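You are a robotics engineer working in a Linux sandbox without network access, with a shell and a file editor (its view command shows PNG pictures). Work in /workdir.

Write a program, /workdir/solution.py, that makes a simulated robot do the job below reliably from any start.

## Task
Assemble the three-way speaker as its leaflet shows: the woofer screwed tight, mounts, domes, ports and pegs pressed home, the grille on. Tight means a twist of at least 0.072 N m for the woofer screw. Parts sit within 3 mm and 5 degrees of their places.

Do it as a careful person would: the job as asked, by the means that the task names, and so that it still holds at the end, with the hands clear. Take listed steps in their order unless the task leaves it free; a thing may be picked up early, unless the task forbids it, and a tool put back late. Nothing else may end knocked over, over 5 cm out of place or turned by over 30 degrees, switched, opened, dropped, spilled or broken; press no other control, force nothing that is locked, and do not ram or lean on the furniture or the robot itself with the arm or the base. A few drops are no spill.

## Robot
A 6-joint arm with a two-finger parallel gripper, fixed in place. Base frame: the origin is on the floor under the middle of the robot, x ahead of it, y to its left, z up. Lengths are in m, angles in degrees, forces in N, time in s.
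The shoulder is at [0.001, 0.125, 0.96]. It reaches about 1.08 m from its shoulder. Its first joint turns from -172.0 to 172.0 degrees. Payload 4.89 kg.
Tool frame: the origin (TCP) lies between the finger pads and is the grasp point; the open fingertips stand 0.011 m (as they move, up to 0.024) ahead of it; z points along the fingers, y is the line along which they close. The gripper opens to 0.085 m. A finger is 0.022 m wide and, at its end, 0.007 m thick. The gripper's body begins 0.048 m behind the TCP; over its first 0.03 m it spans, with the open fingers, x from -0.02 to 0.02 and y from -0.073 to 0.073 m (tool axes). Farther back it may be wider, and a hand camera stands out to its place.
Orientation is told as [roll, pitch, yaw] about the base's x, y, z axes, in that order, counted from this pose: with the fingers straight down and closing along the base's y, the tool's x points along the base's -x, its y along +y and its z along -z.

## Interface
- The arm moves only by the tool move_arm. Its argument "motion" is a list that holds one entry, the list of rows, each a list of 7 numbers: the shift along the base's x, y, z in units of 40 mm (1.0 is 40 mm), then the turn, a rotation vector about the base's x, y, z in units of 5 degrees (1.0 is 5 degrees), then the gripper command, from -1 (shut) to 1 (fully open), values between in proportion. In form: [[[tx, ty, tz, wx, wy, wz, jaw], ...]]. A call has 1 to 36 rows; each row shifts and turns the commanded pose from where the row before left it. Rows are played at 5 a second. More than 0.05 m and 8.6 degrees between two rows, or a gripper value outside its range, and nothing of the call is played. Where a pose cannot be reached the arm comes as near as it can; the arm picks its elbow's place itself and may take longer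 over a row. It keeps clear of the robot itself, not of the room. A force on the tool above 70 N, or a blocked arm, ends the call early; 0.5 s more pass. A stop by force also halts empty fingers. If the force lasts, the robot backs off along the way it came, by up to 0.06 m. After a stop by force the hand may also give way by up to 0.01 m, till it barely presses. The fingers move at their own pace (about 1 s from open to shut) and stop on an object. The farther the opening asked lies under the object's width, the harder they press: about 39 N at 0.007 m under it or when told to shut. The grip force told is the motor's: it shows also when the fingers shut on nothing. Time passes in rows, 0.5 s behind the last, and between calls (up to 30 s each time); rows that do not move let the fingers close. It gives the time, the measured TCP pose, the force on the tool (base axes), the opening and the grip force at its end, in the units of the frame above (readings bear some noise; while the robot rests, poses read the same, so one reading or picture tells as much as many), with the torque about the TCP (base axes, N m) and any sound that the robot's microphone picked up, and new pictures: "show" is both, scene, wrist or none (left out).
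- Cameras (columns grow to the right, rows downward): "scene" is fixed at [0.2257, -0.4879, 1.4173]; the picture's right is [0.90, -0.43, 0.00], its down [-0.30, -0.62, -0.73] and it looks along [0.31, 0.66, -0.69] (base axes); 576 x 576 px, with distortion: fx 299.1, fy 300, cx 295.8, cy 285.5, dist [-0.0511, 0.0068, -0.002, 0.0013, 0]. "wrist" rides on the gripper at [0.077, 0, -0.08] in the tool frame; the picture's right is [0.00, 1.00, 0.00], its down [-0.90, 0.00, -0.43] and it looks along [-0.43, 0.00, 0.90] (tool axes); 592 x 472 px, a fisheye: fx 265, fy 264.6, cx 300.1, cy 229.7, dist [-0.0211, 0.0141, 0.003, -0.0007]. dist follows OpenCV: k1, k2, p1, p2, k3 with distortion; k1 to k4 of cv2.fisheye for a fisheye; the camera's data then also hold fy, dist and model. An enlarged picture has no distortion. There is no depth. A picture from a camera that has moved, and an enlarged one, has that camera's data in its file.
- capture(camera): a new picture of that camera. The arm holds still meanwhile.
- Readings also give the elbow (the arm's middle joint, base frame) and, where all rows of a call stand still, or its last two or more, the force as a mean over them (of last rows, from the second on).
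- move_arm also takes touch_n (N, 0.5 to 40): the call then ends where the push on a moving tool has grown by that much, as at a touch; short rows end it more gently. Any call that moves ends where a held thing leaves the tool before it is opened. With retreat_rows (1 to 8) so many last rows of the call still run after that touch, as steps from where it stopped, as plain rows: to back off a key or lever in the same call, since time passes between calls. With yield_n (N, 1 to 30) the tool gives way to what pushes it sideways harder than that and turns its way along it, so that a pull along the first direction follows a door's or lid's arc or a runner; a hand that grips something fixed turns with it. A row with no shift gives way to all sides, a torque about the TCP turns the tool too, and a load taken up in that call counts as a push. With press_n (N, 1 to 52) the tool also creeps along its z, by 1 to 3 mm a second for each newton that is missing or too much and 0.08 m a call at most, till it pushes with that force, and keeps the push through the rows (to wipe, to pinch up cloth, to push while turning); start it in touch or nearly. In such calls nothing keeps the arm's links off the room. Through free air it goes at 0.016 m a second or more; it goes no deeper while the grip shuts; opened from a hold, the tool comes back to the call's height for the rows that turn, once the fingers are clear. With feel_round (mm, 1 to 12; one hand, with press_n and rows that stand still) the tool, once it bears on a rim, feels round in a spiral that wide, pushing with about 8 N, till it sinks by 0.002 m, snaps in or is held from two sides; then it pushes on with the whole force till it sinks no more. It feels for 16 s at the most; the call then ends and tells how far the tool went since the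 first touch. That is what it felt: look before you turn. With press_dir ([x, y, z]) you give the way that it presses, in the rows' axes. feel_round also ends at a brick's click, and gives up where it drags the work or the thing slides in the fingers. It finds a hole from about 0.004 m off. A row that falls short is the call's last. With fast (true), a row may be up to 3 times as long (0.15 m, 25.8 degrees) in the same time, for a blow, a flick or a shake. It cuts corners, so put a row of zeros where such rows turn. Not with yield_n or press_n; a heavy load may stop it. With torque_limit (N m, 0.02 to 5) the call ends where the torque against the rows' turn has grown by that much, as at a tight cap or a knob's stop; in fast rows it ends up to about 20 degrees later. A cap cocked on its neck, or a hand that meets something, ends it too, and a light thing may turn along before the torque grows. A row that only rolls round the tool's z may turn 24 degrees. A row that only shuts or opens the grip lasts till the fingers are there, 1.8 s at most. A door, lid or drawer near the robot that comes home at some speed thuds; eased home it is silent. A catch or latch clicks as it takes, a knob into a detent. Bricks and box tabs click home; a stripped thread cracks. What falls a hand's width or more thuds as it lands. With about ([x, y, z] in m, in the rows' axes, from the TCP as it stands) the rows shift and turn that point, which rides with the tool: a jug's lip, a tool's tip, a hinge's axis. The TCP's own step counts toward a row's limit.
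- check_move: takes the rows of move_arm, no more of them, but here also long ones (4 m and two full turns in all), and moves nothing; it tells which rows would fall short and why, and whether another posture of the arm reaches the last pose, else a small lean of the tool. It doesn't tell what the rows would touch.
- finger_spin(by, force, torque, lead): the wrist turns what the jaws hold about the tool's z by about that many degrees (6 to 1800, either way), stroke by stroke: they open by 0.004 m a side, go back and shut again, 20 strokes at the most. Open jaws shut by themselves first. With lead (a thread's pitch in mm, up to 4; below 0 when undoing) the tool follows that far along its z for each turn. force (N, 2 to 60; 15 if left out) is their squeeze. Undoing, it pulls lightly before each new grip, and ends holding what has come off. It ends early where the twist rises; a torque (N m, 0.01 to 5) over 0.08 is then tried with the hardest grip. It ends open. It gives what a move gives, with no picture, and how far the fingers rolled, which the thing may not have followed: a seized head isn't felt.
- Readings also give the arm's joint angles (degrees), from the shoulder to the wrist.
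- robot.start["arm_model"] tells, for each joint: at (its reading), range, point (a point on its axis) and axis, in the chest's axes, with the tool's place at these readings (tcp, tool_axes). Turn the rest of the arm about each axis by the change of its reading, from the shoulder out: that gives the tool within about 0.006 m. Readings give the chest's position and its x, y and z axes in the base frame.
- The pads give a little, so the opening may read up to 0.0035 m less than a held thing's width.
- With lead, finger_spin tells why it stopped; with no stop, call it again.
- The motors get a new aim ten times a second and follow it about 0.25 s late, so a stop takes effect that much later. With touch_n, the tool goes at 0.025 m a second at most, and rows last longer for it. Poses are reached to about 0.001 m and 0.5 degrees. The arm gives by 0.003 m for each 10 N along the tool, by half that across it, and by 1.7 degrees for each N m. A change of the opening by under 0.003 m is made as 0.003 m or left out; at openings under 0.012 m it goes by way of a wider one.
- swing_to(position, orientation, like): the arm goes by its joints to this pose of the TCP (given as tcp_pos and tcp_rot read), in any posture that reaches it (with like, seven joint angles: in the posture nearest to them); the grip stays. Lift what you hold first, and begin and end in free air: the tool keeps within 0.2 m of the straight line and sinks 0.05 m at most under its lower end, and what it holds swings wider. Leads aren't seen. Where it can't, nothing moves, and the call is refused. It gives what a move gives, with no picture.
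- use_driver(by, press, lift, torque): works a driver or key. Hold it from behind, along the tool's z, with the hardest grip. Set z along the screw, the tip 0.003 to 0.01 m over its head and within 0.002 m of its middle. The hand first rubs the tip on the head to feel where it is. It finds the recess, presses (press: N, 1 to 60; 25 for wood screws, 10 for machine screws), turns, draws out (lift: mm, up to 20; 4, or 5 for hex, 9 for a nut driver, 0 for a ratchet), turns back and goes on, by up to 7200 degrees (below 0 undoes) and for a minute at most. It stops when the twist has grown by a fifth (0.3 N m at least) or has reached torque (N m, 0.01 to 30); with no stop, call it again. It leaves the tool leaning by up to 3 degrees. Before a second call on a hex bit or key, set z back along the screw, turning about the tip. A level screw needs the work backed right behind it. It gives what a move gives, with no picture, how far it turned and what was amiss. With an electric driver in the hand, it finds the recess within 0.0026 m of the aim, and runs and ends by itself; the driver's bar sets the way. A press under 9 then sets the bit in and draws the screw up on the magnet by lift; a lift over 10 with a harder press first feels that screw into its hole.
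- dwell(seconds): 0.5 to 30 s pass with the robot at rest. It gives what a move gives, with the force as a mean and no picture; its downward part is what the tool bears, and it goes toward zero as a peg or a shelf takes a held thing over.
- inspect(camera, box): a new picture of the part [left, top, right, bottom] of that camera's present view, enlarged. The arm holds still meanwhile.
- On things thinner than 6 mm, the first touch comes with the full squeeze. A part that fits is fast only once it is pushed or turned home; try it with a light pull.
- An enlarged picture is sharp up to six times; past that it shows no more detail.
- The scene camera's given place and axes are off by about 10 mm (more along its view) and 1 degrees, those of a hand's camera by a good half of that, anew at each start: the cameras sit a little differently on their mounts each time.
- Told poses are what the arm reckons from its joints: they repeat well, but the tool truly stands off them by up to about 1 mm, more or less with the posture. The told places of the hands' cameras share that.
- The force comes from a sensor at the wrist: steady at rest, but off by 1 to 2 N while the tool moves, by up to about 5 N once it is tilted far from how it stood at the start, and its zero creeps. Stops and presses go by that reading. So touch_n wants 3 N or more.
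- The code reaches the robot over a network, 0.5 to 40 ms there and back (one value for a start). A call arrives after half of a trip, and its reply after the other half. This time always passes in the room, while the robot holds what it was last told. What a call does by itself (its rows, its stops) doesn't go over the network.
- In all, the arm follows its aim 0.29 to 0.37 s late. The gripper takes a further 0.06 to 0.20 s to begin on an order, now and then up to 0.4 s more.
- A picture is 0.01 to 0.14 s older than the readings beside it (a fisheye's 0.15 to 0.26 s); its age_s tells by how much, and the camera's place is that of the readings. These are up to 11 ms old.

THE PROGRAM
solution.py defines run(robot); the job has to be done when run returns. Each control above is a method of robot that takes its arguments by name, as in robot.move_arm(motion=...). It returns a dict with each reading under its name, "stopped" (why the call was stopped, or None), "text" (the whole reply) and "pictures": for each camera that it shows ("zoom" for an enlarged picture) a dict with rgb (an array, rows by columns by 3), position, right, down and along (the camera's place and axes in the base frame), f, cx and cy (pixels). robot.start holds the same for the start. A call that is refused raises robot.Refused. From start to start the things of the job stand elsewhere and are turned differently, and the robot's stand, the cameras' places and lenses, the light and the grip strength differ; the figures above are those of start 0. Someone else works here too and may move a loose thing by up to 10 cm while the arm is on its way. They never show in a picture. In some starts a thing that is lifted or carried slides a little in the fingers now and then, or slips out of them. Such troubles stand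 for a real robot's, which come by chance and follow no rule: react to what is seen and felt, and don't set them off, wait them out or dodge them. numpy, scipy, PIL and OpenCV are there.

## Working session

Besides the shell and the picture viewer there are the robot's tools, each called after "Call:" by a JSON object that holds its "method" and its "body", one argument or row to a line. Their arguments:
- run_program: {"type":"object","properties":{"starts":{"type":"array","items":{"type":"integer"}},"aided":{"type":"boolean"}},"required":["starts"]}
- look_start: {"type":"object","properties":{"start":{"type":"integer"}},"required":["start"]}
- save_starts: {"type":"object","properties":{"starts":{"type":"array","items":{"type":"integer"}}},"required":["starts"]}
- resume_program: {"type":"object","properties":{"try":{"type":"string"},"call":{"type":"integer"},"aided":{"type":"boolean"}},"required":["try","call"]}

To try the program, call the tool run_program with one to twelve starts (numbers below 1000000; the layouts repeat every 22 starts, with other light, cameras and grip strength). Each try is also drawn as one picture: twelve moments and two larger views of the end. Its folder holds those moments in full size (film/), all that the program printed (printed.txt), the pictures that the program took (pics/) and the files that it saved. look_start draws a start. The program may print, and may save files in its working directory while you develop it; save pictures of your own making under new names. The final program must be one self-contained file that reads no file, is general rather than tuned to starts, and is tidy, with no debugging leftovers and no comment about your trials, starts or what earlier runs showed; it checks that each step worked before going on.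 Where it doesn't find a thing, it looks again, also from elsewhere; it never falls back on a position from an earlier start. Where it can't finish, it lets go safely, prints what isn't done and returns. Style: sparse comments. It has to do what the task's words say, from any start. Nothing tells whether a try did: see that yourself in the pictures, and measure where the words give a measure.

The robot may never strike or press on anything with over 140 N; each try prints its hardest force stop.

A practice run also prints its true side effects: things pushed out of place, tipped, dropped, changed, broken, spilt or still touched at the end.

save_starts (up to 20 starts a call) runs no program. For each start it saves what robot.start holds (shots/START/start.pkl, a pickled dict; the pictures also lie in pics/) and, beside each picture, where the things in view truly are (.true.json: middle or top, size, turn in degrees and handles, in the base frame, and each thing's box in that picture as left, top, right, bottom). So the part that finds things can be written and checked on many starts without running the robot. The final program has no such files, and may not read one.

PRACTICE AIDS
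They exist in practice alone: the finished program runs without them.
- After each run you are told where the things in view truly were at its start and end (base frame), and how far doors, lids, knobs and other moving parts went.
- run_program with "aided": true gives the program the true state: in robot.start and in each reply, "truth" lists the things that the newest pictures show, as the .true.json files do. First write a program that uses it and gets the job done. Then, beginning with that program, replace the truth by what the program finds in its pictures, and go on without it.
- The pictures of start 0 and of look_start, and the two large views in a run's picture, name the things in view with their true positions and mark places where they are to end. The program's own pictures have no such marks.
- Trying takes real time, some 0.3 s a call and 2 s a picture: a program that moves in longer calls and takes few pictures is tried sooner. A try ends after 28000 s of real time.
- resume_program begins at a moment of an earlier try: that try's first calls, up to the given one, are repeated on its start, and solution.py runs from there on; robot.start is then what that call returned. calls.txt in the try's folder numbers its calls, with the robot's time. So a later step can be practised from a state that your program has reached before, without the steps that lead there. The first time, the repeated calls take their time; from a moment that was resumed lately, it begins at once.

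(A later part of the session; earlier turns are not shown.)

```bash
cd /workdir && cat src/i_job.py
```

```text
# ---------------------------------------------------------------- looking over the bench

class Survey:
    """The first look round, from above everything that can stand on the bench."""
    HEADROOM = 0.285
    # The camera's place (outward, leftward, above the cabinet) and the side of the hand that it is turned to.
    STATIONS = [(-0.06, 0, 0.34, -40), (-0.08, -0.17, 0.32, -100), (-0.1, 0, 0.42, 180), (-0.22, 0, 0.32, 180),
                (-0.08, 0.17, 0.32, 100), (-0.06, 0, 0.34, 40)]

    def __init__(self, arm):
        self.arm, self.base = arm, arm.kinematics.base
        self.ceiling, self.wides, self.zooms = max(arm.T[2, 3], 1.05), [], []

    def visit(self, target, offset, side):
        arm, inward = self.arm, unit(level(self.base - target))
        for back in np.arange(0, 0.4, 0.02):
            eye = target + offset + back * inward
            tool = pose(axes(target - eye, heading(side - math.pi / 2)), eye) @ inverse(CAMERA_MOUNT)
            start, tool = (shifted(T, UP * max(self.ceiling - lowest_point(T, MAX_OPENING), 0)) for T in (arm.T, tool))
            if arm.kinematics.solve(tool)[1]:
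                arm.glide(arm.kinematics.path([arm.T, start, tool]))
                return True
        return False

    def record(self, target, offset, side):
        if self.visit(target, offset, side):
            self.wides.append(self.arm.wide())
            self.zooms.append(self.arm.zoom(target, 0.175))

    def spot_cabinet(self, view):
        self.arm.lens.tint = mat_tint([{"rgb": view.rgb}])
        for guess, quality in cabinet_poses(view)[:3]:
            if quality > 0.4:
                zoom = self.arm.zoom(apply(guess, UP * CABINET.shape.height), 0.2)
                T, quality = max((fit(CABINET.shape, guess @ spun(half_turn), [zoom], on_plane(0.004, 0.02, 0.008))
                                  for half_turn in (0, math.pi)), key=second)
                if quality > 0.65:
                    return T
        return None

    def find_cabinet(self):
        T, ahead = self.spot_cabinet(self.arm.wide()), azimuth(self.arm.T[:3, 3] - self.base)
        for bearing in ahead + vec(0, 30, -30, 60, -60, 15, -15, 90, -90) * DEGREE:
            way = heading(bearing)
            if T is None and self.visit(self.base + 0.8 * way - 0.2 * UP, 0.5 * UP - 0.28 * way, bearing + math.pi):
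                T = self.spot_cabinet(self.arm.wide())
        if T is None:
            raise Trouble("the cabinet was not found")
        return T

    def run(self):
        T = self.find_cabinet()
        self.ceiling = T[2, 3] + self.HEADROOM
        top = apply(T, UP * CABINET.shape.height)
        ahead = azimuth(top - self.base)
        for out, left, up, side in self.STATIONS:
            self.record(top, turn(UP * ahead) @ vec(out, left, up), ahead + side * DEGREE)
        self.arm.lens.tint = mat_tint([{"rgb": view.rgb} for view in self.wides])
        T = calibrate(self.zooms + self.wides, CABINET.shape, T, 0.012)
        bench = Bench(Thing(CABINET, T), self.base, self.wides)
        for tile in bench.tiles():
            way, far = unit(level(tile - self.base)), norm(level(tile - self.base)) > 0.8
            offset, side = (UP * 0.43, 35) if far else (UP * 0.41 - 0.06 * way, 180)
            self.record(tile, offset, azimuth(way) + side * DEGREE)
        views = self.zooms + self.wides
        bench = Bench(Thing(CABINET, calibrate(views, CABINET.shape, T, 0.003)), self.base, self.wides)
        bench.detect([GRILLE, *BLOCKS], views)
        bench.detect(PARTS, views)
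        bench.carve(views)
        return bench, views


# ---------------------------------------------------------------- the job

class Job:
    TRIES = 12

    def __init__(self, robot):
        self.arm = Arm(robot)
        self.bench = self.planner = None
        self.held = self.grasp = self.G = None
        self.last_seen, self.tried, self.cabinet_checked = [], [], False

    # Getting about and looking

    def cargo(self):
        """The things to leave out of clearance checks, and the points of what is held in the tool's frame."""
        if not self.held:
            return (), None
        skin = self.held.kind.shape.skin
        return [self.held], apply(inverse(self.G), skin[::len(skin) // 300 + 1])

    def travel(self, B, opening=None):
        arm = self.arm
        opening = arm.opening if opening is None else opening
        arm.grip(min(opening, arm.opening))
        upright = self.G[2, :3] if self.held and self.held.kind.shape.symmetry else None
        arm.glide(self.planner.route(arm.T, B, round(arm.width, 3), *self.cargo(), upright))
        arm.grip(opening)

    def face(self, target, distance, opening=None, unlike=()):
        """Brings the camera to where it has a clear view of the target."""
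        width = round(self.arm.width, 3) if opening is None else opening
        self.travel(self.planner.viewpoint(target, distance, self.arm.T, width, *self.cargo(), unlike), opening)

    def survey(self):
        self.bench, views = Survey(self.arm).run()
        self.planner = Planner(self.arm.kinematics, self.bench)
        DEBUG("survey", [(t.kind.name, t.centre) for t in self.bench.things], self.arm.lens.correction[:3, 3])
        self.gauge_height(views)

    def gauge_height(self, views):
        """Touches the cabinet's top, and brings the camera into agreement with the fingertips."""
        arm, bench, opening = self.arm, self.bench, 0.02
        spots = apply(bench.cabinet.T, [(0.015, y, CABINET.shape.height) for y in (0.056, -0.056)])
        tool = self.planner.bearing(spun(SPINS, spots[:, None]).reshape(-1, 4, 4), opening, arm.T)
        self.travel(shifted(tool, UP * 0.05), opening)
        views = [*views, arm.wide(), arm.zoom(bench.cabinet.centre + UP * 0.038, 0.13)]
        left = arm.lower(shifted(tool, -UP * 0.009), 4, gently=(0.014, 0.0))
        height = lowest_point(arm.T, opening) - CABINET.shape.height
        arm.shift(UP * 0.05)
        if not left or abs(height - bench.top) > 0.007:
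            raise Trouble("the cabinet's top was not felt where it was seen")
        T = calibrate(views, CABINET.shape, bench.cabinet.T, 0.003, height)
        DEBUG("height", height - bench.top, arm.lens.correction[:3, 3] * 1000, rotvec_of(arm.lens.correction[:3, :3]) / DEGREE, arm.lens.gain, arm.lens.mount[:3, 3] * 1000)
        for thing in bench.things:
            thing.T = shifted(thing.T, UP * (height - bench.top))
        bench.cabinet.T, bench.top = T, height

    def look_over(self, place, distance):
        """Pictures of a patch of the bench."""
        target = level(place) + UP * (self.bench.board_under(place[None])[0] + 0.01)
        with suppress(Trouble):
            self.face(target, distance, MAX_OPENING)
        return [self.arm.zoom(target, 0.15), self.arm.wide()]

    def close_up(self, thing, margin):
        radius = 1.5 * thing.kind.shape.radius + margin
        return self.arm.wide() if thing.kind is GRILLE else self.arm.zoom(thing.centre, radius)

    def verify(self, thing):
        """Looks at a thing from three sides, and tells whether it is there."""
        centre, views = thing.centre, []
        for _ in range(3):
            with suppress(Trouble):
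                self.face(centre, 0.19 + 1.2 * thing.kind.shape.radius, unlike=[view.eye for view in views])
                views.append(self.close_up(thing, 0.025))
        thing.views = views[-2:]
        return len(views) > 1 and self.bench.fit_anyhow(thing, views)

    def adopt(self, candidates, count, least=-math.inf):
        """Verifies so many of the likeliest candidates till one is there; places tried before count for less."""
        def near(thing, places):
            reach = 0.008 + 0.4 * min(thing.kind.shape.radius, 0.04)
            return sum(norm(level(thing.centre - place)) < reach for place in places)

        first = len(self.tried)
        for thing, score in sorted(((thing, score - 0.4 * near(thing, self.tried)) for thing, score in candidates),
                                   key=second, reverse=True):
            if score > least and len(self.tried) < first + count and not near(thing, self.tried[first:]):
                self.tried.append(thing.centre)
                self.bench.things.append(thing)
                if self.verify(thing):
                    self.bench.unclutter([thing])
                    return True
                self.bench.things.remove(thing)
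        return False

    def look_for(self, kind, places, origin):
        """Looks at one place after the other until a missing part shows; then at what might be one, however it lies."""
        bench, suspects = self.bench, []
        for place in places if bench.missing(kind) else ():
            views = self.look_over(place, 0.4 if kind is GRILLE else 0.3)
            if self.adopt(bench.matches(kind, views), 2, 0.4):
                return True
            suspects += [(thing, score - min(norm(level(thing.centre - origin)), 0.25))
                         for thing, score in bench.suspects(kind, views)]
        return self.adopt(suspects, 3 + len(places) // 3)

    def review(self, place):
        """Finds the loose parts round a place anew if they have been moved."""
        bench, views = self.bench, self.look_over(place, 0.33)
        for thing in [thing for kind in PARTS for thing in bench.loose(kind)]:
            shown = bench.best_views(thing, views, 1)
            if shown and norm(thing.centre - place) < 0.14 + thing.kind.shape.radius:
                if bench.refit(thing, shown, 0.0015, 0.02)[1] < (0.18 if thing.kind is SCREW else 0.35):
                    DEBUG("review: gone", thing.kind.name, thing.centre)
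                    bench.things.remove(thing)
        bench.detect(PARTS, views)

    def search(self, kind):
        """Looks for a lost part where it was last seen, and over the whole bench if no other is at hand."""
        bench, places, self.last_seen = self.bench, self.last_seen, []
        origin = [bench.cabinet.centre, *places][-1]
        self.look_for(kind, places, origin)
        tiles = sorted(bench.tiles(), key=lambda tile: norm(tile - origin))
        if not bench.loose(kind) and not self.look_for(kind, [*tiles, bench.cabinet.centre], origin):
            raise Trouble(f"no loose {kind.name} was found", tries=4)

    def forget(self, thing):
        self.bench.things.remove(thing)
        self.last_seen.append(thing.centre)

    def examine(self, thing):
        """Corrects the pose of a loose thing from where the camera is, and from the last pictures of it."""
        views = [self.close_up(thing, 0.012), *thing.views]
        T, quality = self.bench.refit(thing, views, 0.002, min(0.08, 0.004 / thing.kind.shape.radius), afresh=True)
        DEBUG.fit("examine", thing, T, quality, views)
        if quality < (0.24 if thing.kind is SCREW else 0.42):
            self.forget(thing)
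            raise Trouble(f"the {thing.kind.name} is not where it was")
        thing.T, thing.views = T, views[:2]

    def register(self, views):
        """Corrects the cabinet's pose from close pictures of it and of the woofer in it."""
        bench, before = self.bench, self.bench.cabinet.T
        woofers = [woofer for woofer in bench.seated(WOOFER) if bench.seated(SCREW) or self.held]
        group = Group([(thing.kind.shape, inverse(before) @ thing.T) for thing in [bench.cabinet, *woofers]])
        covers = [thing for thing in bench.things if thing.seat is not None or thing is self.held]
        for slide in (0.001, 0.004):
            T, quality = fit(group, before, views, on_plane(slide, 5 * slide, 0.0007), covers)
            DEBUG.fit("register", bench.cabinet, T, quality, views, shape=group)
            if quality > 0.55:
                bench.move_cabinet(T)
                return
        if not self.cabinet_checked and (quality < 0.35 or gap(T, before)[0] > 0.0015):
            self.refind_cabinet()
            self.cabinet_checked = gap(bench.cabinet.T, before)[0] < 0.0015
            raise Trouble("the cabinet was not made out")

    def refind_cabinet(self):
        bench = self.bench
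        self.arm.shift(UP * 0.04)
        self.face(bench.cabinet.centre + UP * 0.04, 0.34)
        view, before, fits = self.arm.wide(), bench.cabinet.T, []
        seen = sorted(sightings(CABINET, 0, view, lambda spots: np.full(spots.shape[:-1], bench.top)), key=second)
        for T in [before] + [T @ spun(half_turn) for T, _ in seen[-3:] for half_turn in (0, math.pi)]:
            bench.move_cabinet(T)
            covers = [thing for thing in bench.things if thing.seat is not None or thing is self.held]
            fits.append(fit(CABINET.shape, T, [view], on_plane(0.008, 0.05, 0.001), covers))
        T, quality = max(fits, key=second)
        bench.move_cabinet(T if quality > 0.5 else before)

    def regauge(self, views):
        """Finds how the held thing sits in the fingers."""
        thing, tool = self.held, self.arm.T
        shape, closing = thing.kind.shape, tool[:3, 1]
        thing.T = tool @ inverse(self.G)
        ray, grip = unit(thing.centre - views[0].eye), apply(thing.T, UP * thing.kind.grips[0][0])
        across = unit(np.cross(closing, ray))
        fits = []
        for doubt, (slide, swing) in enumerate(((0.001, 0.008), (0.0015, 0.05), (0.004, 0.22))):
            depth = slide * (0.15 if thing.kind is SCREW else 1)
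            twists = freedoms([across * slide, ray * depth, closing * 0.0004],
                              [closing * swing, across * 0.02, ray * 0.02])
            T, quality = fit(shape, thing.T, views, twists, self.bench.neighbours(thing), grip)
            DEBUG.fit("regauge", thing, T, quality, views)
            fits.append((T, quality - 0.06 * doubt))
            if quality > 0.75:
                break
        T, quality = max(fits, key=second)
        if quality < (0.25 if thing.kind is SCREW else 0.4):
            self.park()
            raise Trouble(f"the {thing.kind.name} was not made out in the fingers")
        thing.T, self.G = T, inverse(T) @ tool

    def study(self, kind, seat):
        """Close pictures of a seat, which correct the poses of the cabinet and of what is held."""
        mouth = apply(self.bench.cabinet.T, seat + UP * kind.travel)
        views = [self.arm.wide() if kind is GRILLE else self.arm.zoom(mouth + UP * 0.01, 0.1)]
        if kind.shape.width < 0.02:
            views.insert(0, self.arm.zoom(mouth + UP * (0.008 + kind.shape.height / 3), 0.025 + kind.shape.height / 2))
        if self.held:
            self.regauge(views)
        self.register(views)
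        return views

    def sight(self, thing):
        """Looks at a part in its hole; gives how far it stands above its seat, or None if it is not there."""
        kind, bench = thing.kind, self.bench
        views = self.study(kind, thing.seat)
        cabinet, play = bench.cabinet.T, 0.06 if kind is PEG else np.clip(0.001 / kind.shape.radius, 0.02, 0.03)
        mouth = apply(cabinet, thing.seat + UP * kind.travel)
< truncated lines 286-294 >
...ay * 1000, 2), "tilt", (inverse(cabinet) @ T)[:2, 2] / DEGREE)
        highest = kind.travel - (0.0025 if kind is PEG else 0.0005)
        if quality < (0.3 if kind is SCREW else 0.42) or astray > 0.0025 or not -0.003 < rise < highest:
            return None
        thing.T = T
        return rise

    def confirm(self, thing):
        rise = self.sight(thing)
        if rise is None:
            self.face(thing.centre + UP * thing.kind.shape.height / 2, 0.12 + thing.kind.shape.radius,
                      unlike=[self.eye])
            rise = self.sight(thing)
        if rise is None:
            self.forget(thing)
            raise Trouble(f"the {thing.kind.name} is not in its place")
        return rise

    @property
    def eye(self):
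        return (self.arm.T @ self.arm.lens.mount)[:3, 3]

    # Taking and putting down

    def pick(self, thing, seat, patience):
        """Takes a thing for this seat; gives the pose in which to put it down on the way, if any."""
        arm = self.arm
        if self.bench.perched(thing) and not thing.views and not self.verify(thing):
            self.forget(thing)
            raise Trouble(f"the {thing.kind.name} is not where it was")
        for _ in range(3):
            plan, direct = self.planner.course(thing, seat, arm.T, patience)
            if not plan:
                self.dislodge(thing)
                raise Trouble(f"the {thing.kind.name} could not be taken where it was")
            DEBUG("plan", thing.kind.name, "direct", direct, DEBUG.plan(plan))
            (grasp, _, thing.T), before = plan[0], plan[0][2]
            self.grasp = grasp
            self.travel(shifted(before @ grasp.G, HOVER * way_out(before @ grasp.G)), grasp.opening)
            self.examine(thing)
            shift, angle = gap(before, thing.T)
            if shift < 0.004 and angle < 0.12:
                break
        else:
            self.forget(thing)
            raise Trouble(f"the {thing.kind.name} does not lie still")
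        tool, thing.views = thing.T @ grasp.G, []
        way, air = way_out(tool), lowest_point(tool, grasp.opening) - self.bench.top
        to_bench = thing.kind is SCREW and air < 0.001
        left = arm.lower(shifted(tool, -UP * 0.0015 * to_bench), 4, way)
        if left > 0.0035:
            arm.shift(way * 0.03)
            self.review(thing.centre)
            raise Trouble(f"the fingers met something over the {thing.kind.name}")
        miss = tool[:3, :3].T @ (arm.T[:3, 3] - tool[:3, 3] if not (to_bench and left) else
                                 level(arm.T[:3, 3] - tool[:3, 3]) - UP * air)
        arm.grip(0.0)
        DEBUG("grip", thing.kind.name, "width", arm.width, "miss", miss * 1000, "left", left * 1000, "air", air * 1000)
        if not direct and 0.003 < arm.width < grasp.width - 0.0036:
            grasp = Grasp(grasp.G, arm.width, grasp.opening, 0)
        if abs(arm.width - grasp.width) > 0.0036:
            arm.grip(grasp.opening)
            arm.shift(way * HOVER)
            self.forget(thing)
            raise Trouble(f"the {thing.kind.name} was not gripped")
        self.held, self.grasp, self.G = thing, grasp, grasp.G @ pose(position=miss * (1, 0, 1))
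        arm.shift(way * HOVER)
        return None if direct else plan[2]

    def dislodge(self, thing):
        """Looks closer at a thing that the fingers cannot get at, and pushes it clear if that is still so."""
        arm, eyes = self.arm, []
        for _ in range(2):
            self.face(thing.centre, 0.2, unlike=eyes)
            self.examine(thing)
            self.bench.trim(arm.zoom(thing.centre, 0.1))
            eyes.append(self.eye)
        if not self.planner.picks(thing, arm.T, awkward=True):
            try:
                start, end = self.planner.shove(thing, arm.T)
                self.travel(shifted(start, UP * HOVER), 0.0)
                if not arm.lower(start, 4):
                    arm.move(straight(start, end, 0.004), touch_n=6)
                arm.shift(UP * HOVER)
                thing.T = shifted(thing.T, (end - start)[:3, 3])
            finally:
                self.forget(thing)

    def release(self, rise):
        arm, thing = self.arm, self.held
        thing.T, self.held = arm.T @ inverse(self.G), None
        arm.grip(self.grasp.opening)
        arm.shift(way_out(arm.T) * rise)

    def put_down(self, T):
        thing, tool = self.held, T @ self.G
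        self.travel(shifted(tool, way_out(tool) * 0.03))
        self.arm.lower(shifted(tool, -UP * 0.002), 4, way_out(tool))
        self.release(0.05)
        thing.T = shifted(T, UP * (self.bench.top + 0.0005 - apply(T, thing.kind.shape.skin)[:, 2].min()))

    def park(self):
        thing = self.held
        plan = self.planner.relay(thing, [(Grasp(self.G, self.grasp.width, self.grasp.opening, 0), 0, thing.T)])
        plan = plan or self.planner.relay(thing, [(self.grasp, 0, thing.T)])
        if not plan:
            raise Trouble(f"there is no place to put the {thing.kind.name} down")
        self.put_down(plan[2])

    def fetch(self, kind, seat):
        """Takes a part so that it can be put into its seat, by way of a better place where need be."""
        thing = self.choose(kind, seat)
        for patience in (0.6, 2.0, 9.0):
            target = self.pick(thing, seat, patience)
            if target is None:
                return
            self.put_down(target)
        raise Trouble(f"the {kind.name} cannot be brought to its place")

    def choose(self, kind, seat):
        """The loose part that is easiest to bring to this seat; those that may roll go first."""
        def rank(thing):
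            plan = self.planner.direct(thing, seat, self.arm.T)
            cost = plan[1] if plan else 20 if self.planner.picks(thing, self.arm.T) else 40
            return cost - 200 * (thing.centre[2] - self.bench.top)

        loose = self.bench.loose(kind)
        return min(loose, key=rank) if len(loose) > 1 else loose[0]

    # Fitting

    def insert(self, seat):
        """Puts the held part into its hole and lets go."""
        arm, bench, thing = self.arm, self.bench, self.held
        kind = thing.kind
        plan = self.planner.transfer(thing, [(self.grasp, 0, thing.T)], *self.planner.seatings(kind, seat))
        if not plan:
            self.park()
            raise Trouble(f"the {kind.name} has to be taken anew")
        goal = inverse(bench.cabinet.T) @ plan[2]
        mouth = seat[2] + kind.travel - goal[2, 3]
        if kind is SCREW:
            holes = apply(inverse(bench.cabinet.T) @ bench.seated(WOOFER)[0].T, Woofer.HOLES)
            goal = shifted(goal, 0.6 * level(min(holes - seat, key=norm)))

        def tool(rise):
            return shifted(bench.cabinet.T @ goal, UP * rise) @ self.G

        def depth():
            return mouth - (arm.T - tool(0))[2, 3]

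        for feeling_radius in (3, 4, 5):
            self.travel(tool(mouth + 0.018))
            self.study(kind, seat)
            shift, angle = gap(self.G, self.grasp.G)
            if angle > 0.15 or shift > 0.006:
                self.grasp = Grasp(self.G, self.grasp.width, self.grasp.opening, 0)
                raise Trouble(f"the {kind.name} slid in the fingers")
            if kind is WOOFER and arm.lower(tool(0.003), 6) == 0:
                self.study(kind, seat)
            beyond = 0.004 if kind is PEG else 0.001 if kind.release == (0.0,) else 0.0
            arm.lower(tool(-beyond), 6, gently=(mouth + beyond + 0.003, mouth - 0.008))
            DEBUG("insert", kind.name, "depth", depth() * 1000, "of", mouth * 1000, "off", (arm.T - tool(0))[:3, 3] * 1000, arm.reply["ft_force"])
            deep_enough = depth() > (kind.entry if kind is PEG else mouth - 0.0015)
            doubt = 0.0 if deep_enough or arm.feel(6 if kind is SCREW else 10, feeling_radius) else 0.005
            DEBUG("felt", depth() * 1000, "off", (arm.T - tool(0))[:3, 3] * 1000, gap(arm.T, tool(0))[1] / DEGREE, doubt) if not deep_enough else None
            if depth() > kind.entry + doubt:
                if kind is PEG:
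                    arm.lower(shifted(arm.aim, -UP * 0.014), 12, gently=(0.014, 0.0))
                    DEBUG("driven", depth() * 1000, arm.reply["ft_force"], arm.reply.get("heard"))
                self.release(0.025 + kind.shape.height / 3)
                thing.seat = seat
                return thing
            arm.shift(UP * (depth() + 0.016))
        self.park()
        raise Trouble(f"the {kind.name} does not go into its hole")

    def press(self, thing):
        """Presses a part home with the fingertips; a peg's pin is gripped first, which sets the peg upright."""
        arm, bench, kind = self.arm, self.bench, thing.kind
        height, opening = kind.straddle
        for force in (15, 30) if kind is GRILLE else (36, 48):
            local = inverse(bench.cabinet.T) @ thing.T
            rise, lean = max(local[2, 3] - thing.seat[2], 0), level(local[:3, 2]) * (kind is PEG)
            frames = bench.cabinet.T @ pose(position=thing.seat + UP * height) @ symmetries(kind.shape)
            askew = 60 * np.abs(symmetries(kind.shape)[:, :3, 0] @ lean)
            goal = inverse(bench.cabinet.T) @ self.planner.bearing(frames, opening, arm.T, [thing], askew)
            self.travel(shifted(bench.cabinet.T @ goal, UP * (rise + kind.shape.height - height + 0.012)), opening)
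            self.study(kind, thing.seat)
            arm.lower(shifted(bench.cabinet.T @ goal, UP * (rise + 0.003 * (kind is PEG))), 6, gently=(0.003, 0.0))
            arm.grip(0.0 if kind is PEG else opening)
            snapped = arm.push(force)
            arm.grip(opening)
            arm.shift(UP * 0.035)
            if snapped:
                thing.T = shifted(thing.T, -UP * rise)
                DEBUG.later_look(self, thing)
                return
            rise = self.confirm(thing)
            if rise < 0.0014 and kind is GRILLE:
                return
        if rise > (0.0024 if kind is GRILLE else 0.0014):
            raise Trouble(f"the {kind.name} does not go home")

    def tighten(self, screw):
        arm, bench, opening = self.arm, self.bench, Ratchet.OPENING
        foot = apply(bench.cabinet.T, screw.seat + UP * SCREW.travel)
        start, sweep = self.planner.stroke(screw, foot, opening)
        self.travel(shifted(start, UP * 0.025), opening)
        self.confirm(screw)
        DEBUG("tighten: sweep", sweep / DEGREE, "lean", angle_between(start[:3, 2], -UP) / DEGREE)
        moved = apply(bench.cabinet.T, screw.seat + UP * SCREW.travel) - foot
        start, foot = shifted(start, moved), foot + moved
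        self.travel(shifted(start, UP * 0.025), opening)
        tight = 0 < arm.lower(shifted(start, -UP * 0.005), 4, gently=(0.008, 0.0)) < 0.007
        DEBUG("floor", (arm.T - start)[:3, 3] * 1000, arm.reply["ft_force"])
        tight = tight and Ratchet(arm, shifted(start, UP * (arm.T - start)[2, 3]), foot).tighten(sweep)
        arm.grip(opening)
        arm.shift(UP * 0.025)
        screw.T = bench.cabinet.T @ pose(position=screw.seat + UP * (0 if tight else 0.002))
        if self.confirm(screw) > 0.0018 or not tight:
            raise Trouble("the screw is not tight")

    def align_woofer(self, woofer):
        """Makes sure that the screws can pass through the woofer's frame into their holes."""
        holes = apply(inverse(self.bench.cabinet.T) @ woofer.T, Woofer.HOLES)[:, :2]
        worst = max(norm(holes - vec(*hole) / 1000).min() for hole in SCREW_HOLES)
        DEBUG("woofer holes", worst * 1000)
        if worst > 0.0009:
            woofer.seat = None
            raise Trouble("the woofer's holes are not over the cabinet's")

    # The steps

    def recover(self):
        arm = self.arm
        if self.grasp:
            self.planner.spurned.append(self.grasp)
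        if self.held and abs(arm.width - self.grasp.width) > min(0.004, self.grasp.width / 2):
            self.held.T = arm.T @ inverse(self.G)
            self.forget(self.held)
            self.held = None
            arm.grip(self.grasp.opening)

    def persist(self, step, *arguments):
        tries = self.TRIES
        while tries > 0:
            try:
                return step(*arguments)
            except Trouble as trouble:
                tries -= trouble.tries
                print(f"{trouble}; trying again" if tries > 0 else trouble)
                DEBUG("TROUBLE", trouble)
                self.recover()
        raise Trouble("giving up")

    def place(self, kind, seat):
        """Sees to it that a part stands in this seat's hole; gives that part."""
        thing = next((thing for thing in self.bench.seated(kind) if thing.seat is seat), None)
        if not thing and not self.held:
            self.search(kind)
            thing = next((thing for thing in self.bench.loose(kind) if self.bench.stands_in(thing, seat)), None)
        if thing:
            thing.seat = seat
        else:
            if not self.held:
                self.fetch(kind, seat)
            thing = self.insert(seat)
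            thing.T = self.bench.cabinet.T @ pose(position=seat + UP * (0.0045 if kind is SCREW else 0.002)) @ pose(
                axes(UP, self.bench.cabinet.T[:3, :3].T @ thing.T[:3, 0]))
            self.confirm(thing)
            if kind is WOOFER:
                self.align_woofer(thing)
        return thing

    def steps(self):
        """(what it achieves, action, kind, seat) in the leaflet's order."""
        def screw_down(kind, seat):
            self.tighten(self.place(kind, seat))

        def press_home(kind, seat):
            self.press(self.place(kind, seat))

        stages = [("seated", self.place, WOOFER), ("set in", self.place, SCREW), ("tight", screw_down, SCREW)]
        stages += [("home", press_home, kind) for kind in (*MOUNTS, *DOMES, PORT, PEG, GRILLE)]
        seats = {kind: list(np.array(kind.seats) / 1000) for kind in PARTS}
        return [(f"{kind.name}{f' {k + 1}' if kind.count > 1 else ''} {state}", action, kind, seat)
                for state, action, kind in stages for k, seat in enumerate(seats[kind])]

    def withdraw(self):
        if self.held:
            self.park()
        if self.planner:
            self.face(self.bench.cabinet.centre, 0.4)

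    def work(self, steps):
        try:
            if not self.bench:
                self.persist(self.survey)
            while steps:
                DEBUG("=====", steps[0][0])
                self.cabinet_checked, self.grasp, self.planner.spurned, self.tried = False, None, [], []
                self.persist(*steps[0][1:])
                steps.pop(0)
                DEBUG.checkpoint(self, steps)
            print("The speaker is assembled.")
        except (Trouble, self.arm.robot.Refused):
            print("Not done:", ", ".join(step[0] for step in steps))
        with suppress(Trouble, self.arm.robot.Refused):
            self.withdraw()


def run(robot):
    job = Job(robot)
    DEBUG.begin(job)
    job.work(job.steps())
```

```bash
cd /workdir && cat src/h_drive.py && cat src/e_arm.py
```

```text
# ---------------------------------------------------------------- driving the arm

def straight(A, B, step=0.045):
    shift, angle = gap(A, B)
    count = max(math.ceil(max(shift / step, angle / (8 * DEGREE))), 1)
    return list(between(A, B, np.arange(1, count + 1) / count))


class Arm:
    def __init__(self, robot):
        self.robot, self.kinematics = robot, Kinematics(robot.start)
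        self.lens, self.opening = Lens(mat_tint([robot.start["pictures"]["wrist"]])), MAX_OPENING
        self.biases, self.mount_readings = [np.zeros(3)], []
        self.read(robot.start)
        self.fisheye = self.view(robot.start["pictures"]["wrist"])
        self.aim = self.T

    def read(self, reply):
        self.reply, self.width = reply, round(float(np.clip(reply["grip_width"], 0, MAX_OPENING)), 4)
        rotation = Rotation.from_euler("xyz", reply["tcp_rot"], degrees=True).as_matrix() @ FINGERS_DOWN
        self.T = pose(rotation, reply["tcp_pos"] + np.median(self.biases[-25:], 0))

    def view(self, picture):
        view = View(picture, self.lens)
        if len(self.biases) < 36:
            self.locate_camera(view)
        hide_hand(view, self.width)
        self.T = view.told @ inverse(self.lens.mount)
        self.biases.append(self.T[:3, 3] - self.reply["tcp_pos"])
        DEBUG.keep(picture, self)
        return view

    def locate_camera(self, view):
        """Tells a shift of the camera on the hand from a bias of the pose readings, which does not turn with it."""
        tool = view.told @ inverse(CAMERA_MOUNT)
        self.mount_readings.append(np.column_stack([tool[:3, :3], np.eye(3), tool[:3, 3] - self.reply["tcp_pos"]]))
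        system = np.vstack([*self.mount_readings, 0.1 * np.eye(3, 7, 3)])
        shift = np.linalg.lstsq(system[:, :6], system[:, 6], rcond=None)[0][:3]
        self.lens.mount = shifted(CAMERA_MOUNT, shift * (norm(shift) > 0.0007))

    def wide(self):
        return self.view(self.robot.capture(camera="wrist")["pictures"]["wrist"])

    def zoom(self, point, radius):
        self.fisheye.told = self.T @ self.lens.mount
        rim = self.fisheye.project(point + radius * heading(np.arange(4) * math.pi / 2) @ self.fisheye.told[:3, :3].T)
        size = vec(*self.fisheye.clear.shape[::-1]) - 1
        low = np.clip(rim.min(0), 0, size - 40)
        box = np.r_[low, np.clip(rim.max(0), low + 40, size)]
        return self.view(self.robot.inspect(camera="wrist", box=box.round().astype(int).tolist())["pictures"]["zoom"])

    def move(self, poses, **guards):
        """Plays a row for each pose; gives the reason for a stop."""
        for first in range(0, len(poses), 36):
            chain = np.array([self.aim, *poses[first:first + 36]])
            turns = rotvec_of(chain[1:, :3, :3] @ np.swapaxes(chain[:-1, :3, :3], 1, 2))
            jaws = np.full(len(turns), np.clip(2 * self.opening / MAX_OPENING - 1, -1, 1))
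            rows = np.column_stack([np.diff(chain[:, :3, 3], axis=0) / 0.04, turns / (5 * DEGREE), jaws])
            self.read(self.robot.move_arm(motion=[rows.round(5).tolist()], **guards))
            DEBUG.move(self, chain, guards)
            # Rows go on from the arm's own aim, about which its true pose scatters; a stop resets that aim.
            shift, angle = gap(self.T, chain[-1])
            astray = self.reply["stopped"] or shift > 0.0013 or angle > DEGREE
            self.aim = self.T if astray else between(chain[-1], self.T, 0.3 * (np.abs(rows[:, :6]).max() > 1e-4))
            if self.reply["stopped"]:
                break
        return self.reply["stopped"]

    def glide(self, poses):
        """Moves through free air and comes to rest."""
        for _ in range(4):
            stop = self.move([*poses, poses[-1], poses[-1]])
            # Open fingers that have only borne on a part are also told that it has left them.
            if stop and not ("left the tool" in stop and self.opening > 0):
                raise Trouble(stop.split(";")[0])
            shifts, angles = gap(np.array(poses), self.T)
            if not stop and shifts[-1] < 0.003:
                return
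            nearest = (shifts + 0.1 * angles).argmin()
            poses = [*straight(self.aim, poses[nearest]), *poses[nearest + 1:]]
        self.kinematics.refused.append(self.kinematics.solve(poses[-1])[0])
        raise Trouble("the arm fell short")

    def settle(self, B, weights, tolerance):
        """Aims at B again until the tool is that near, along the axes that count."""
        for _ in range(4):
            if norm((self.T - B)[:3, 3] * weights) > tolerance:
                self.move([B])

    def shift(self, offset):
        self.glide(straight(self.aim, shifted(self.aim, offset)))

    def lower(self, B, force, way=UP, gently=(0.006, 0.0)):
        """Comes down to B along `way`, gently between two heights over it; gives the distance left at a touch."""
        height = max((self.aim - B)[:3, 3] @ way, 0.001)
        above, high, low = (shifted(B, way * rise) for rise in np.clip((height, *gently), 0, height))
        poses = straight(self.aim, above) + straight(above, high, 0.02) + straight(high, low, 0.0015)
        stop = self.move([*poses, *straight(low, B, 0.02)], touch_n=force)
        return max((self.T - B)[:3, 3] @ way, 1e-6) if stop else 0.0

    def feel(self, force, radius):
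        """Feels round, so many mm wide, for the hole on whose rim the held part bears; tells whether it sank in."""
        stop = self.move([self.aim] * 5, press_n=force, press_dir=[0, 0, -1], feel_round=radius)
        DEBUG("feel", self.reply["text"].replace("\n", " ")[:400])
        return "sank" in str(stop) or "snap" in str(self.reply.get("heard"))

    def push(self, force):
        """Presses straight down; tells whether something snapped home."""
        self.move([self.aim] * 7, press_n=force, press_dir=[0, 0, -1])
        DEBUG("push", self.reply.get("heard"), self.width, self.reply["ft_force"])
        return "snap" in str(self.reply.get("heard"))

    def grip(self, opening):
        if abs(opening - self.opening) > 0.001:
            self.opening = opening
            self.move([self.aim])


class Ratchet:
    """Turns a screw with the fingertips, stroke by stroke, just clear of the face that its head closes on."""
    OPENING, LEAD, CLEARANCE, STEP = 0.016, 0.0008, 0.0004, 23 * DEGREE

    def __init__(self, arm, start, foot):
        self.arm, self.start, self.foot = arm, start, foot
        self.angle = 0.0

    def poses(self, first, last, step, rise):
        turns = turn(np.outer(np.linspace(first, last, math.ceil(abs(last - first) / step) + 1), -UP))
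        return shifted(swivelled(self.start, turns, self.foot), UP * rise)

    def stroke(self, angle, torque, step=STEP):
        """Takes a new grip and turns, drawn down by the thread; tells whether the screw withstood that torque."""
        arm, rise = self.arm, self.CLEARANCE + self.LEAD * angle / (2 * math.pi)
        back, forth = self.poses(self.angle, 0, self.STEP, rise), self.poses(0, angle, step, rise)
        arm.opening = self.OPENING
        arm.move([arm.aim, *back], fast=True)
        arm.settle(forth[0], UP, 0.00026)
        arm.opening = 0.0
        stop = arm.move(forth @ inverse(forth[0]) @ arm.aim, torque_limit=torque, fast=True)
        turned = -azimuth((arm.T[:3, :3] @ self.start[:3, :3].T)[:, 0])
        self.angle = max((turned + 0.1) % (2 * math.pi) - 0.1, 0.0)
        arm.aim = arm.aim if stop else shifted(forth[-1], -UP * self.LEAD * angle / (2 * math.pi))
        DEBUG("stroke", round(self.angle / DEGREE), "of", round(angle / DEGREE), torque, stop and stop[:40], arm.width, "clear", (arm.T[2, 3] - self.start[2, 3]) * 1000, "M", arm.reply["moment"], "F", arm.reply["ft_force"], arm.reply.get("heard"))
        return "torque" in str(stop) and self.gripping and arm.T[2, 3] > self.start[2, 3] + 0.0001

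    @property
    def gripping(self):
        return abs(self.arm.width - SCREW.shape.width) < 0.002

    def tighten(self, sweep):
        """Runs the screw in and turns it hard; tells whether it then stands the twist that counts as tight."""
        short, slowly = min(sweep, 36 * DEGREE), 4 * DEGREE
        for _ in range(math.ceil(8 * 2 * math.pi / sweep)):
            if not self.stroke(sweep, 0.07) and self.gripping:
                continue
            if self.stroke(short, 0.08, slowly):
                self.stroke(short, 0.115, slowly)
                if self.stroke(short, 0.08, slowly):
                    return True
            if not self.gripping:
                break
        return False


# ---------------------------------------------------------------- the robot's own shape

CAMERA_MOUNT = pose(axes(vec(-0.4305, 0, 0.9026), vec(0, 1, 0)), vec(0.077, 0, -0.08))
PAD_WIDTH = 0.022


def fingertip(opening):
    """How far the fingertips stand ahead of the TCP."""
    return np.interp(opening, [0, 0.012, 0.02, 0.04, 0.06, 0.085], [0.0241, 0.0244, 0.0242, 0.0225, 0.0189, 0.0111])


@cache
def hand_balls(opening):
    """Centres and radii, in the tool's frame, of balls that fill the fingers and the hand."""
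    half, tip = opening * 500, fingertip(opening) * 1000
    pad = [(x, y, 0, 0) for x in (-11, -5.5, 0, 5.5, 11) for y in (0, 7.2)]
    pad += [(x, y, -z, 0) for x in (-11, 11) for y in (0, 7.2) for z in (5, 10, 16, 24)]
    pad += [(x, 3.6, -z, 3.6) for x in (-7.4, 0, 7.4) for z in (3.6, 9, 15, 22, 30)]
    carrier = [(x, y, -z, 0) for x in (-7, 0, 7) for y, z in ((12, 5.5), (13.7, 9), (13.7, 14), (13.7, 20), (13.7, 27))]
    joint = [(x, y, -z, 8) for x in (-5.5, 5.5) for y, z in ((7, 33), (14.5, 42), (24, 50))]
    finger = np.array(pad + carrier + joint) + (0, half, tip, 0)
    links = [np.linspace((x, half + 7, tip - 46, 9), (x, 13, -78, 9), 3) for x in (-12, 12)]
    links.append(np.linspace((0, half + 24, tip - 54, 14), (0, max(54, 44 + half / 2.2), -82, 14), 3))
    side = np.vstack([finger, *links])
    palm = [(0, y, z, 23) for y in (-22, 0, 22) for z in (-68, -88)]
    body = [(0, 0, -z, 42) for z in (118, 145, 172, 200)] + [(79, 0, -96, 23), (52, 0, -106, 12), (-35, 0, -97, 25)]
    balls = np.vstack([side, side * (1, -1, 1, 1), palm, body]) / 1000
    return balls[:, :3], balls[:, 3]


def hide_hand(view, opening):
    tool = view.told @ inverse(view.lens.mount)
    points, radii = hand_balls(round(opening, 4))
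    cube = np.array(list(product((-1, 1), repeat=3)))
    boxes = apply(tool, points)[:, None] + (0.85 * radii[:, None, None] + 0.0015) * cube @ tool[:3, :3].T
    in_pad = radii < 0.004
    for side in (1, -1):
        view.cover(view.clear, boxes[(radii == 0) & (points[:, 1] * side > 0)].reshape(-1, 3), 0)
        view.cover(view.clear, boxes[~in_pad & (radii < 0.015) & (points[:, 1] * side > 0)
                                     & (points[:, 2] > -0.1)].reshape(-1, 3), 0)
    view.cover(view.clear, apply(tool, cube * (0.022, 0.075, 0.03) + (0, 0, -0.076)), 0)


class Kinematics:
    LIMITS = np.array([[-168, 168], [-93, 110], [14, 158], [-62, 268], [15, 165], [-171, 171]]) * DEGREE
    BALL_RADII = np.repeat([0.052, 0.05, 0.05, 0.052, 0.06], [2, 3, 3, 6, 1])

    def __init__(self, start):
        model = start["arm_model"]
        points, spindles = np.array(model["point"]), np.array(model["axis"])
        across = unit(spindles[1])
        self.base = points[0] + np.array(start["chest position"])
        self.upper = norm(np.cross(points[3] - points[1], across))
        self.fore = norm(np.cross(points[4] - points[3], across))
        self.offset = (points[5] - points[0]) @ across
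        self.link = abs((points[6] - points[5]) @ spindles[5])
        self.hand = abs((np.array(model["tcp"]) - points[5]) @ spindles[6])
        self.refused = []

    def solve(self, T):
        """Joint angles for tool poses, and which of the poses can be reached."""
        x, z = T[..., :3, 0], T[..., :3, 2]
        wrist = T[..., :3, 3] - self.hand * z - self.base
        radius = np.maximum(norm(wrist[..., :2]), self.offset)
        q1 = wrap(azimuth(wrist) - np.arcsin(self.offset / radius))
        out, across = heading(q1), heading(q1 + math.pi / 2)
        link = unit(np.cross(z, across))
        a, h = dot(wrist - self.link * link, out), (wrist - self.link * link)[..., 2]
        bend = np.clip((a * a + h * h - self.upper ** 2 - self.fore ** 2) / (2 * self.upper * self.fore), -1, 1)
        q3 = np.arccos(bend)
        q2 = np.arctan2(a, h) - np.arctan2(self.fore * np.sin(q3), self.upper + self.fore * bend)
        q4 = q2 + q3 + np.arctan2(link[..., 2], dot(link, out))
        q6 = np.arctan2(dot(np.cross(x, link), z), -dot(link, x))
        joints = np.stack([q1, q2, q3, q4, angle_between(z, across), q6], -1)
        within = ((joints > self.LIMITS[:, 0]) & (joints < self.LIMITS[:, 1])).all(-1)
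        folded = joints[..., 4] > (142 + 18 * np.sin(q6 - 62 * DEGREE) ** 2) * DEGREE
        for posture in self.refused:
            within &= np.abs(joints - posture).max(-1) > 7 * DEGREE
        return joints, within & ~folded & (radius > 0.3)

    def chain(self, joints):
        q1, q2, q3, q4, q5, q6 = np.moveaxis(joints[..., None], -2, 0)
        out, across = heading(q1[..., 0]), heading(q1[..., 0] + math.pi / 2)
        upper, fore, link = (out * np.sin(a) + UP * np.cos(a) for a in (q2, q2 + q3, q2 + q3 - q4 + math.pi / 2))
        z = np.cross(across, link) * np.sin(q5) + across * np.cos(q5)
        elbow = self.base + self.upper * upper
        inner = elbow + self.fore * fore
        middle = inner + self.offset * across
        outer = middle + self.link * link
        x = -link * np.cos(q6) - np.cross(z, link) * np.sin(q6)
        return pose(axes(z, x), outer + self.hand * z), (elbow, inner, middle, outer), (across, link, z)

    def forward(self, joints):
        return self.chain(joints)[0]

    def path(self, stops):
        """Tool poses, one for each row, that lead by the joints through these poses or as near as can be."""
        joints, path = self.solve(np.array(stops))[0], []
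        joints[1:-1] = np.clip(joints[1:-1], *self.LIMITS.T)
        for a, b in zip(joints, joints[1:]):
            fine = self.forward(np.linspace(a, b, 25))
            shift, angle = gap(fine[:-1], fine[1:])
            effort = np.r_[0, np.cumsum(np.maximum(shift / 0.046, angle / (8 * DEGREE)))]
            if effort[-1] > 0.01:
                marks = np.linspace(0, effort[-1], math.ceil(effort[-1]) + 1)
                shares = np.interp(marks, effort, np.linspace(0, 1, 25))
                path += list(self.forward(a + np.r_[shares[1:], 1][:, None] * (b - a)))
        return np.array(path + [stops[-1]])

    def balls(self, joints):
        """Centres of balls that fill the wrist and the forearm."""
        _, (elbow, inner, middle, outer), (across, link, z) = self.chain(joints)
        centres = [outer - 0.015 * z, outer + 0.03 * z, middle - 0.015 * link, middle + 0.02 * link,
                   middle + 0.055 * link, inner - 0.015 * across, inner + 0.03 * across, inner + 0.08 * across]
        return np.stack(centres + [inner + (elbow - inner) * k / 7 for k in range(1, 8)], -2)
```

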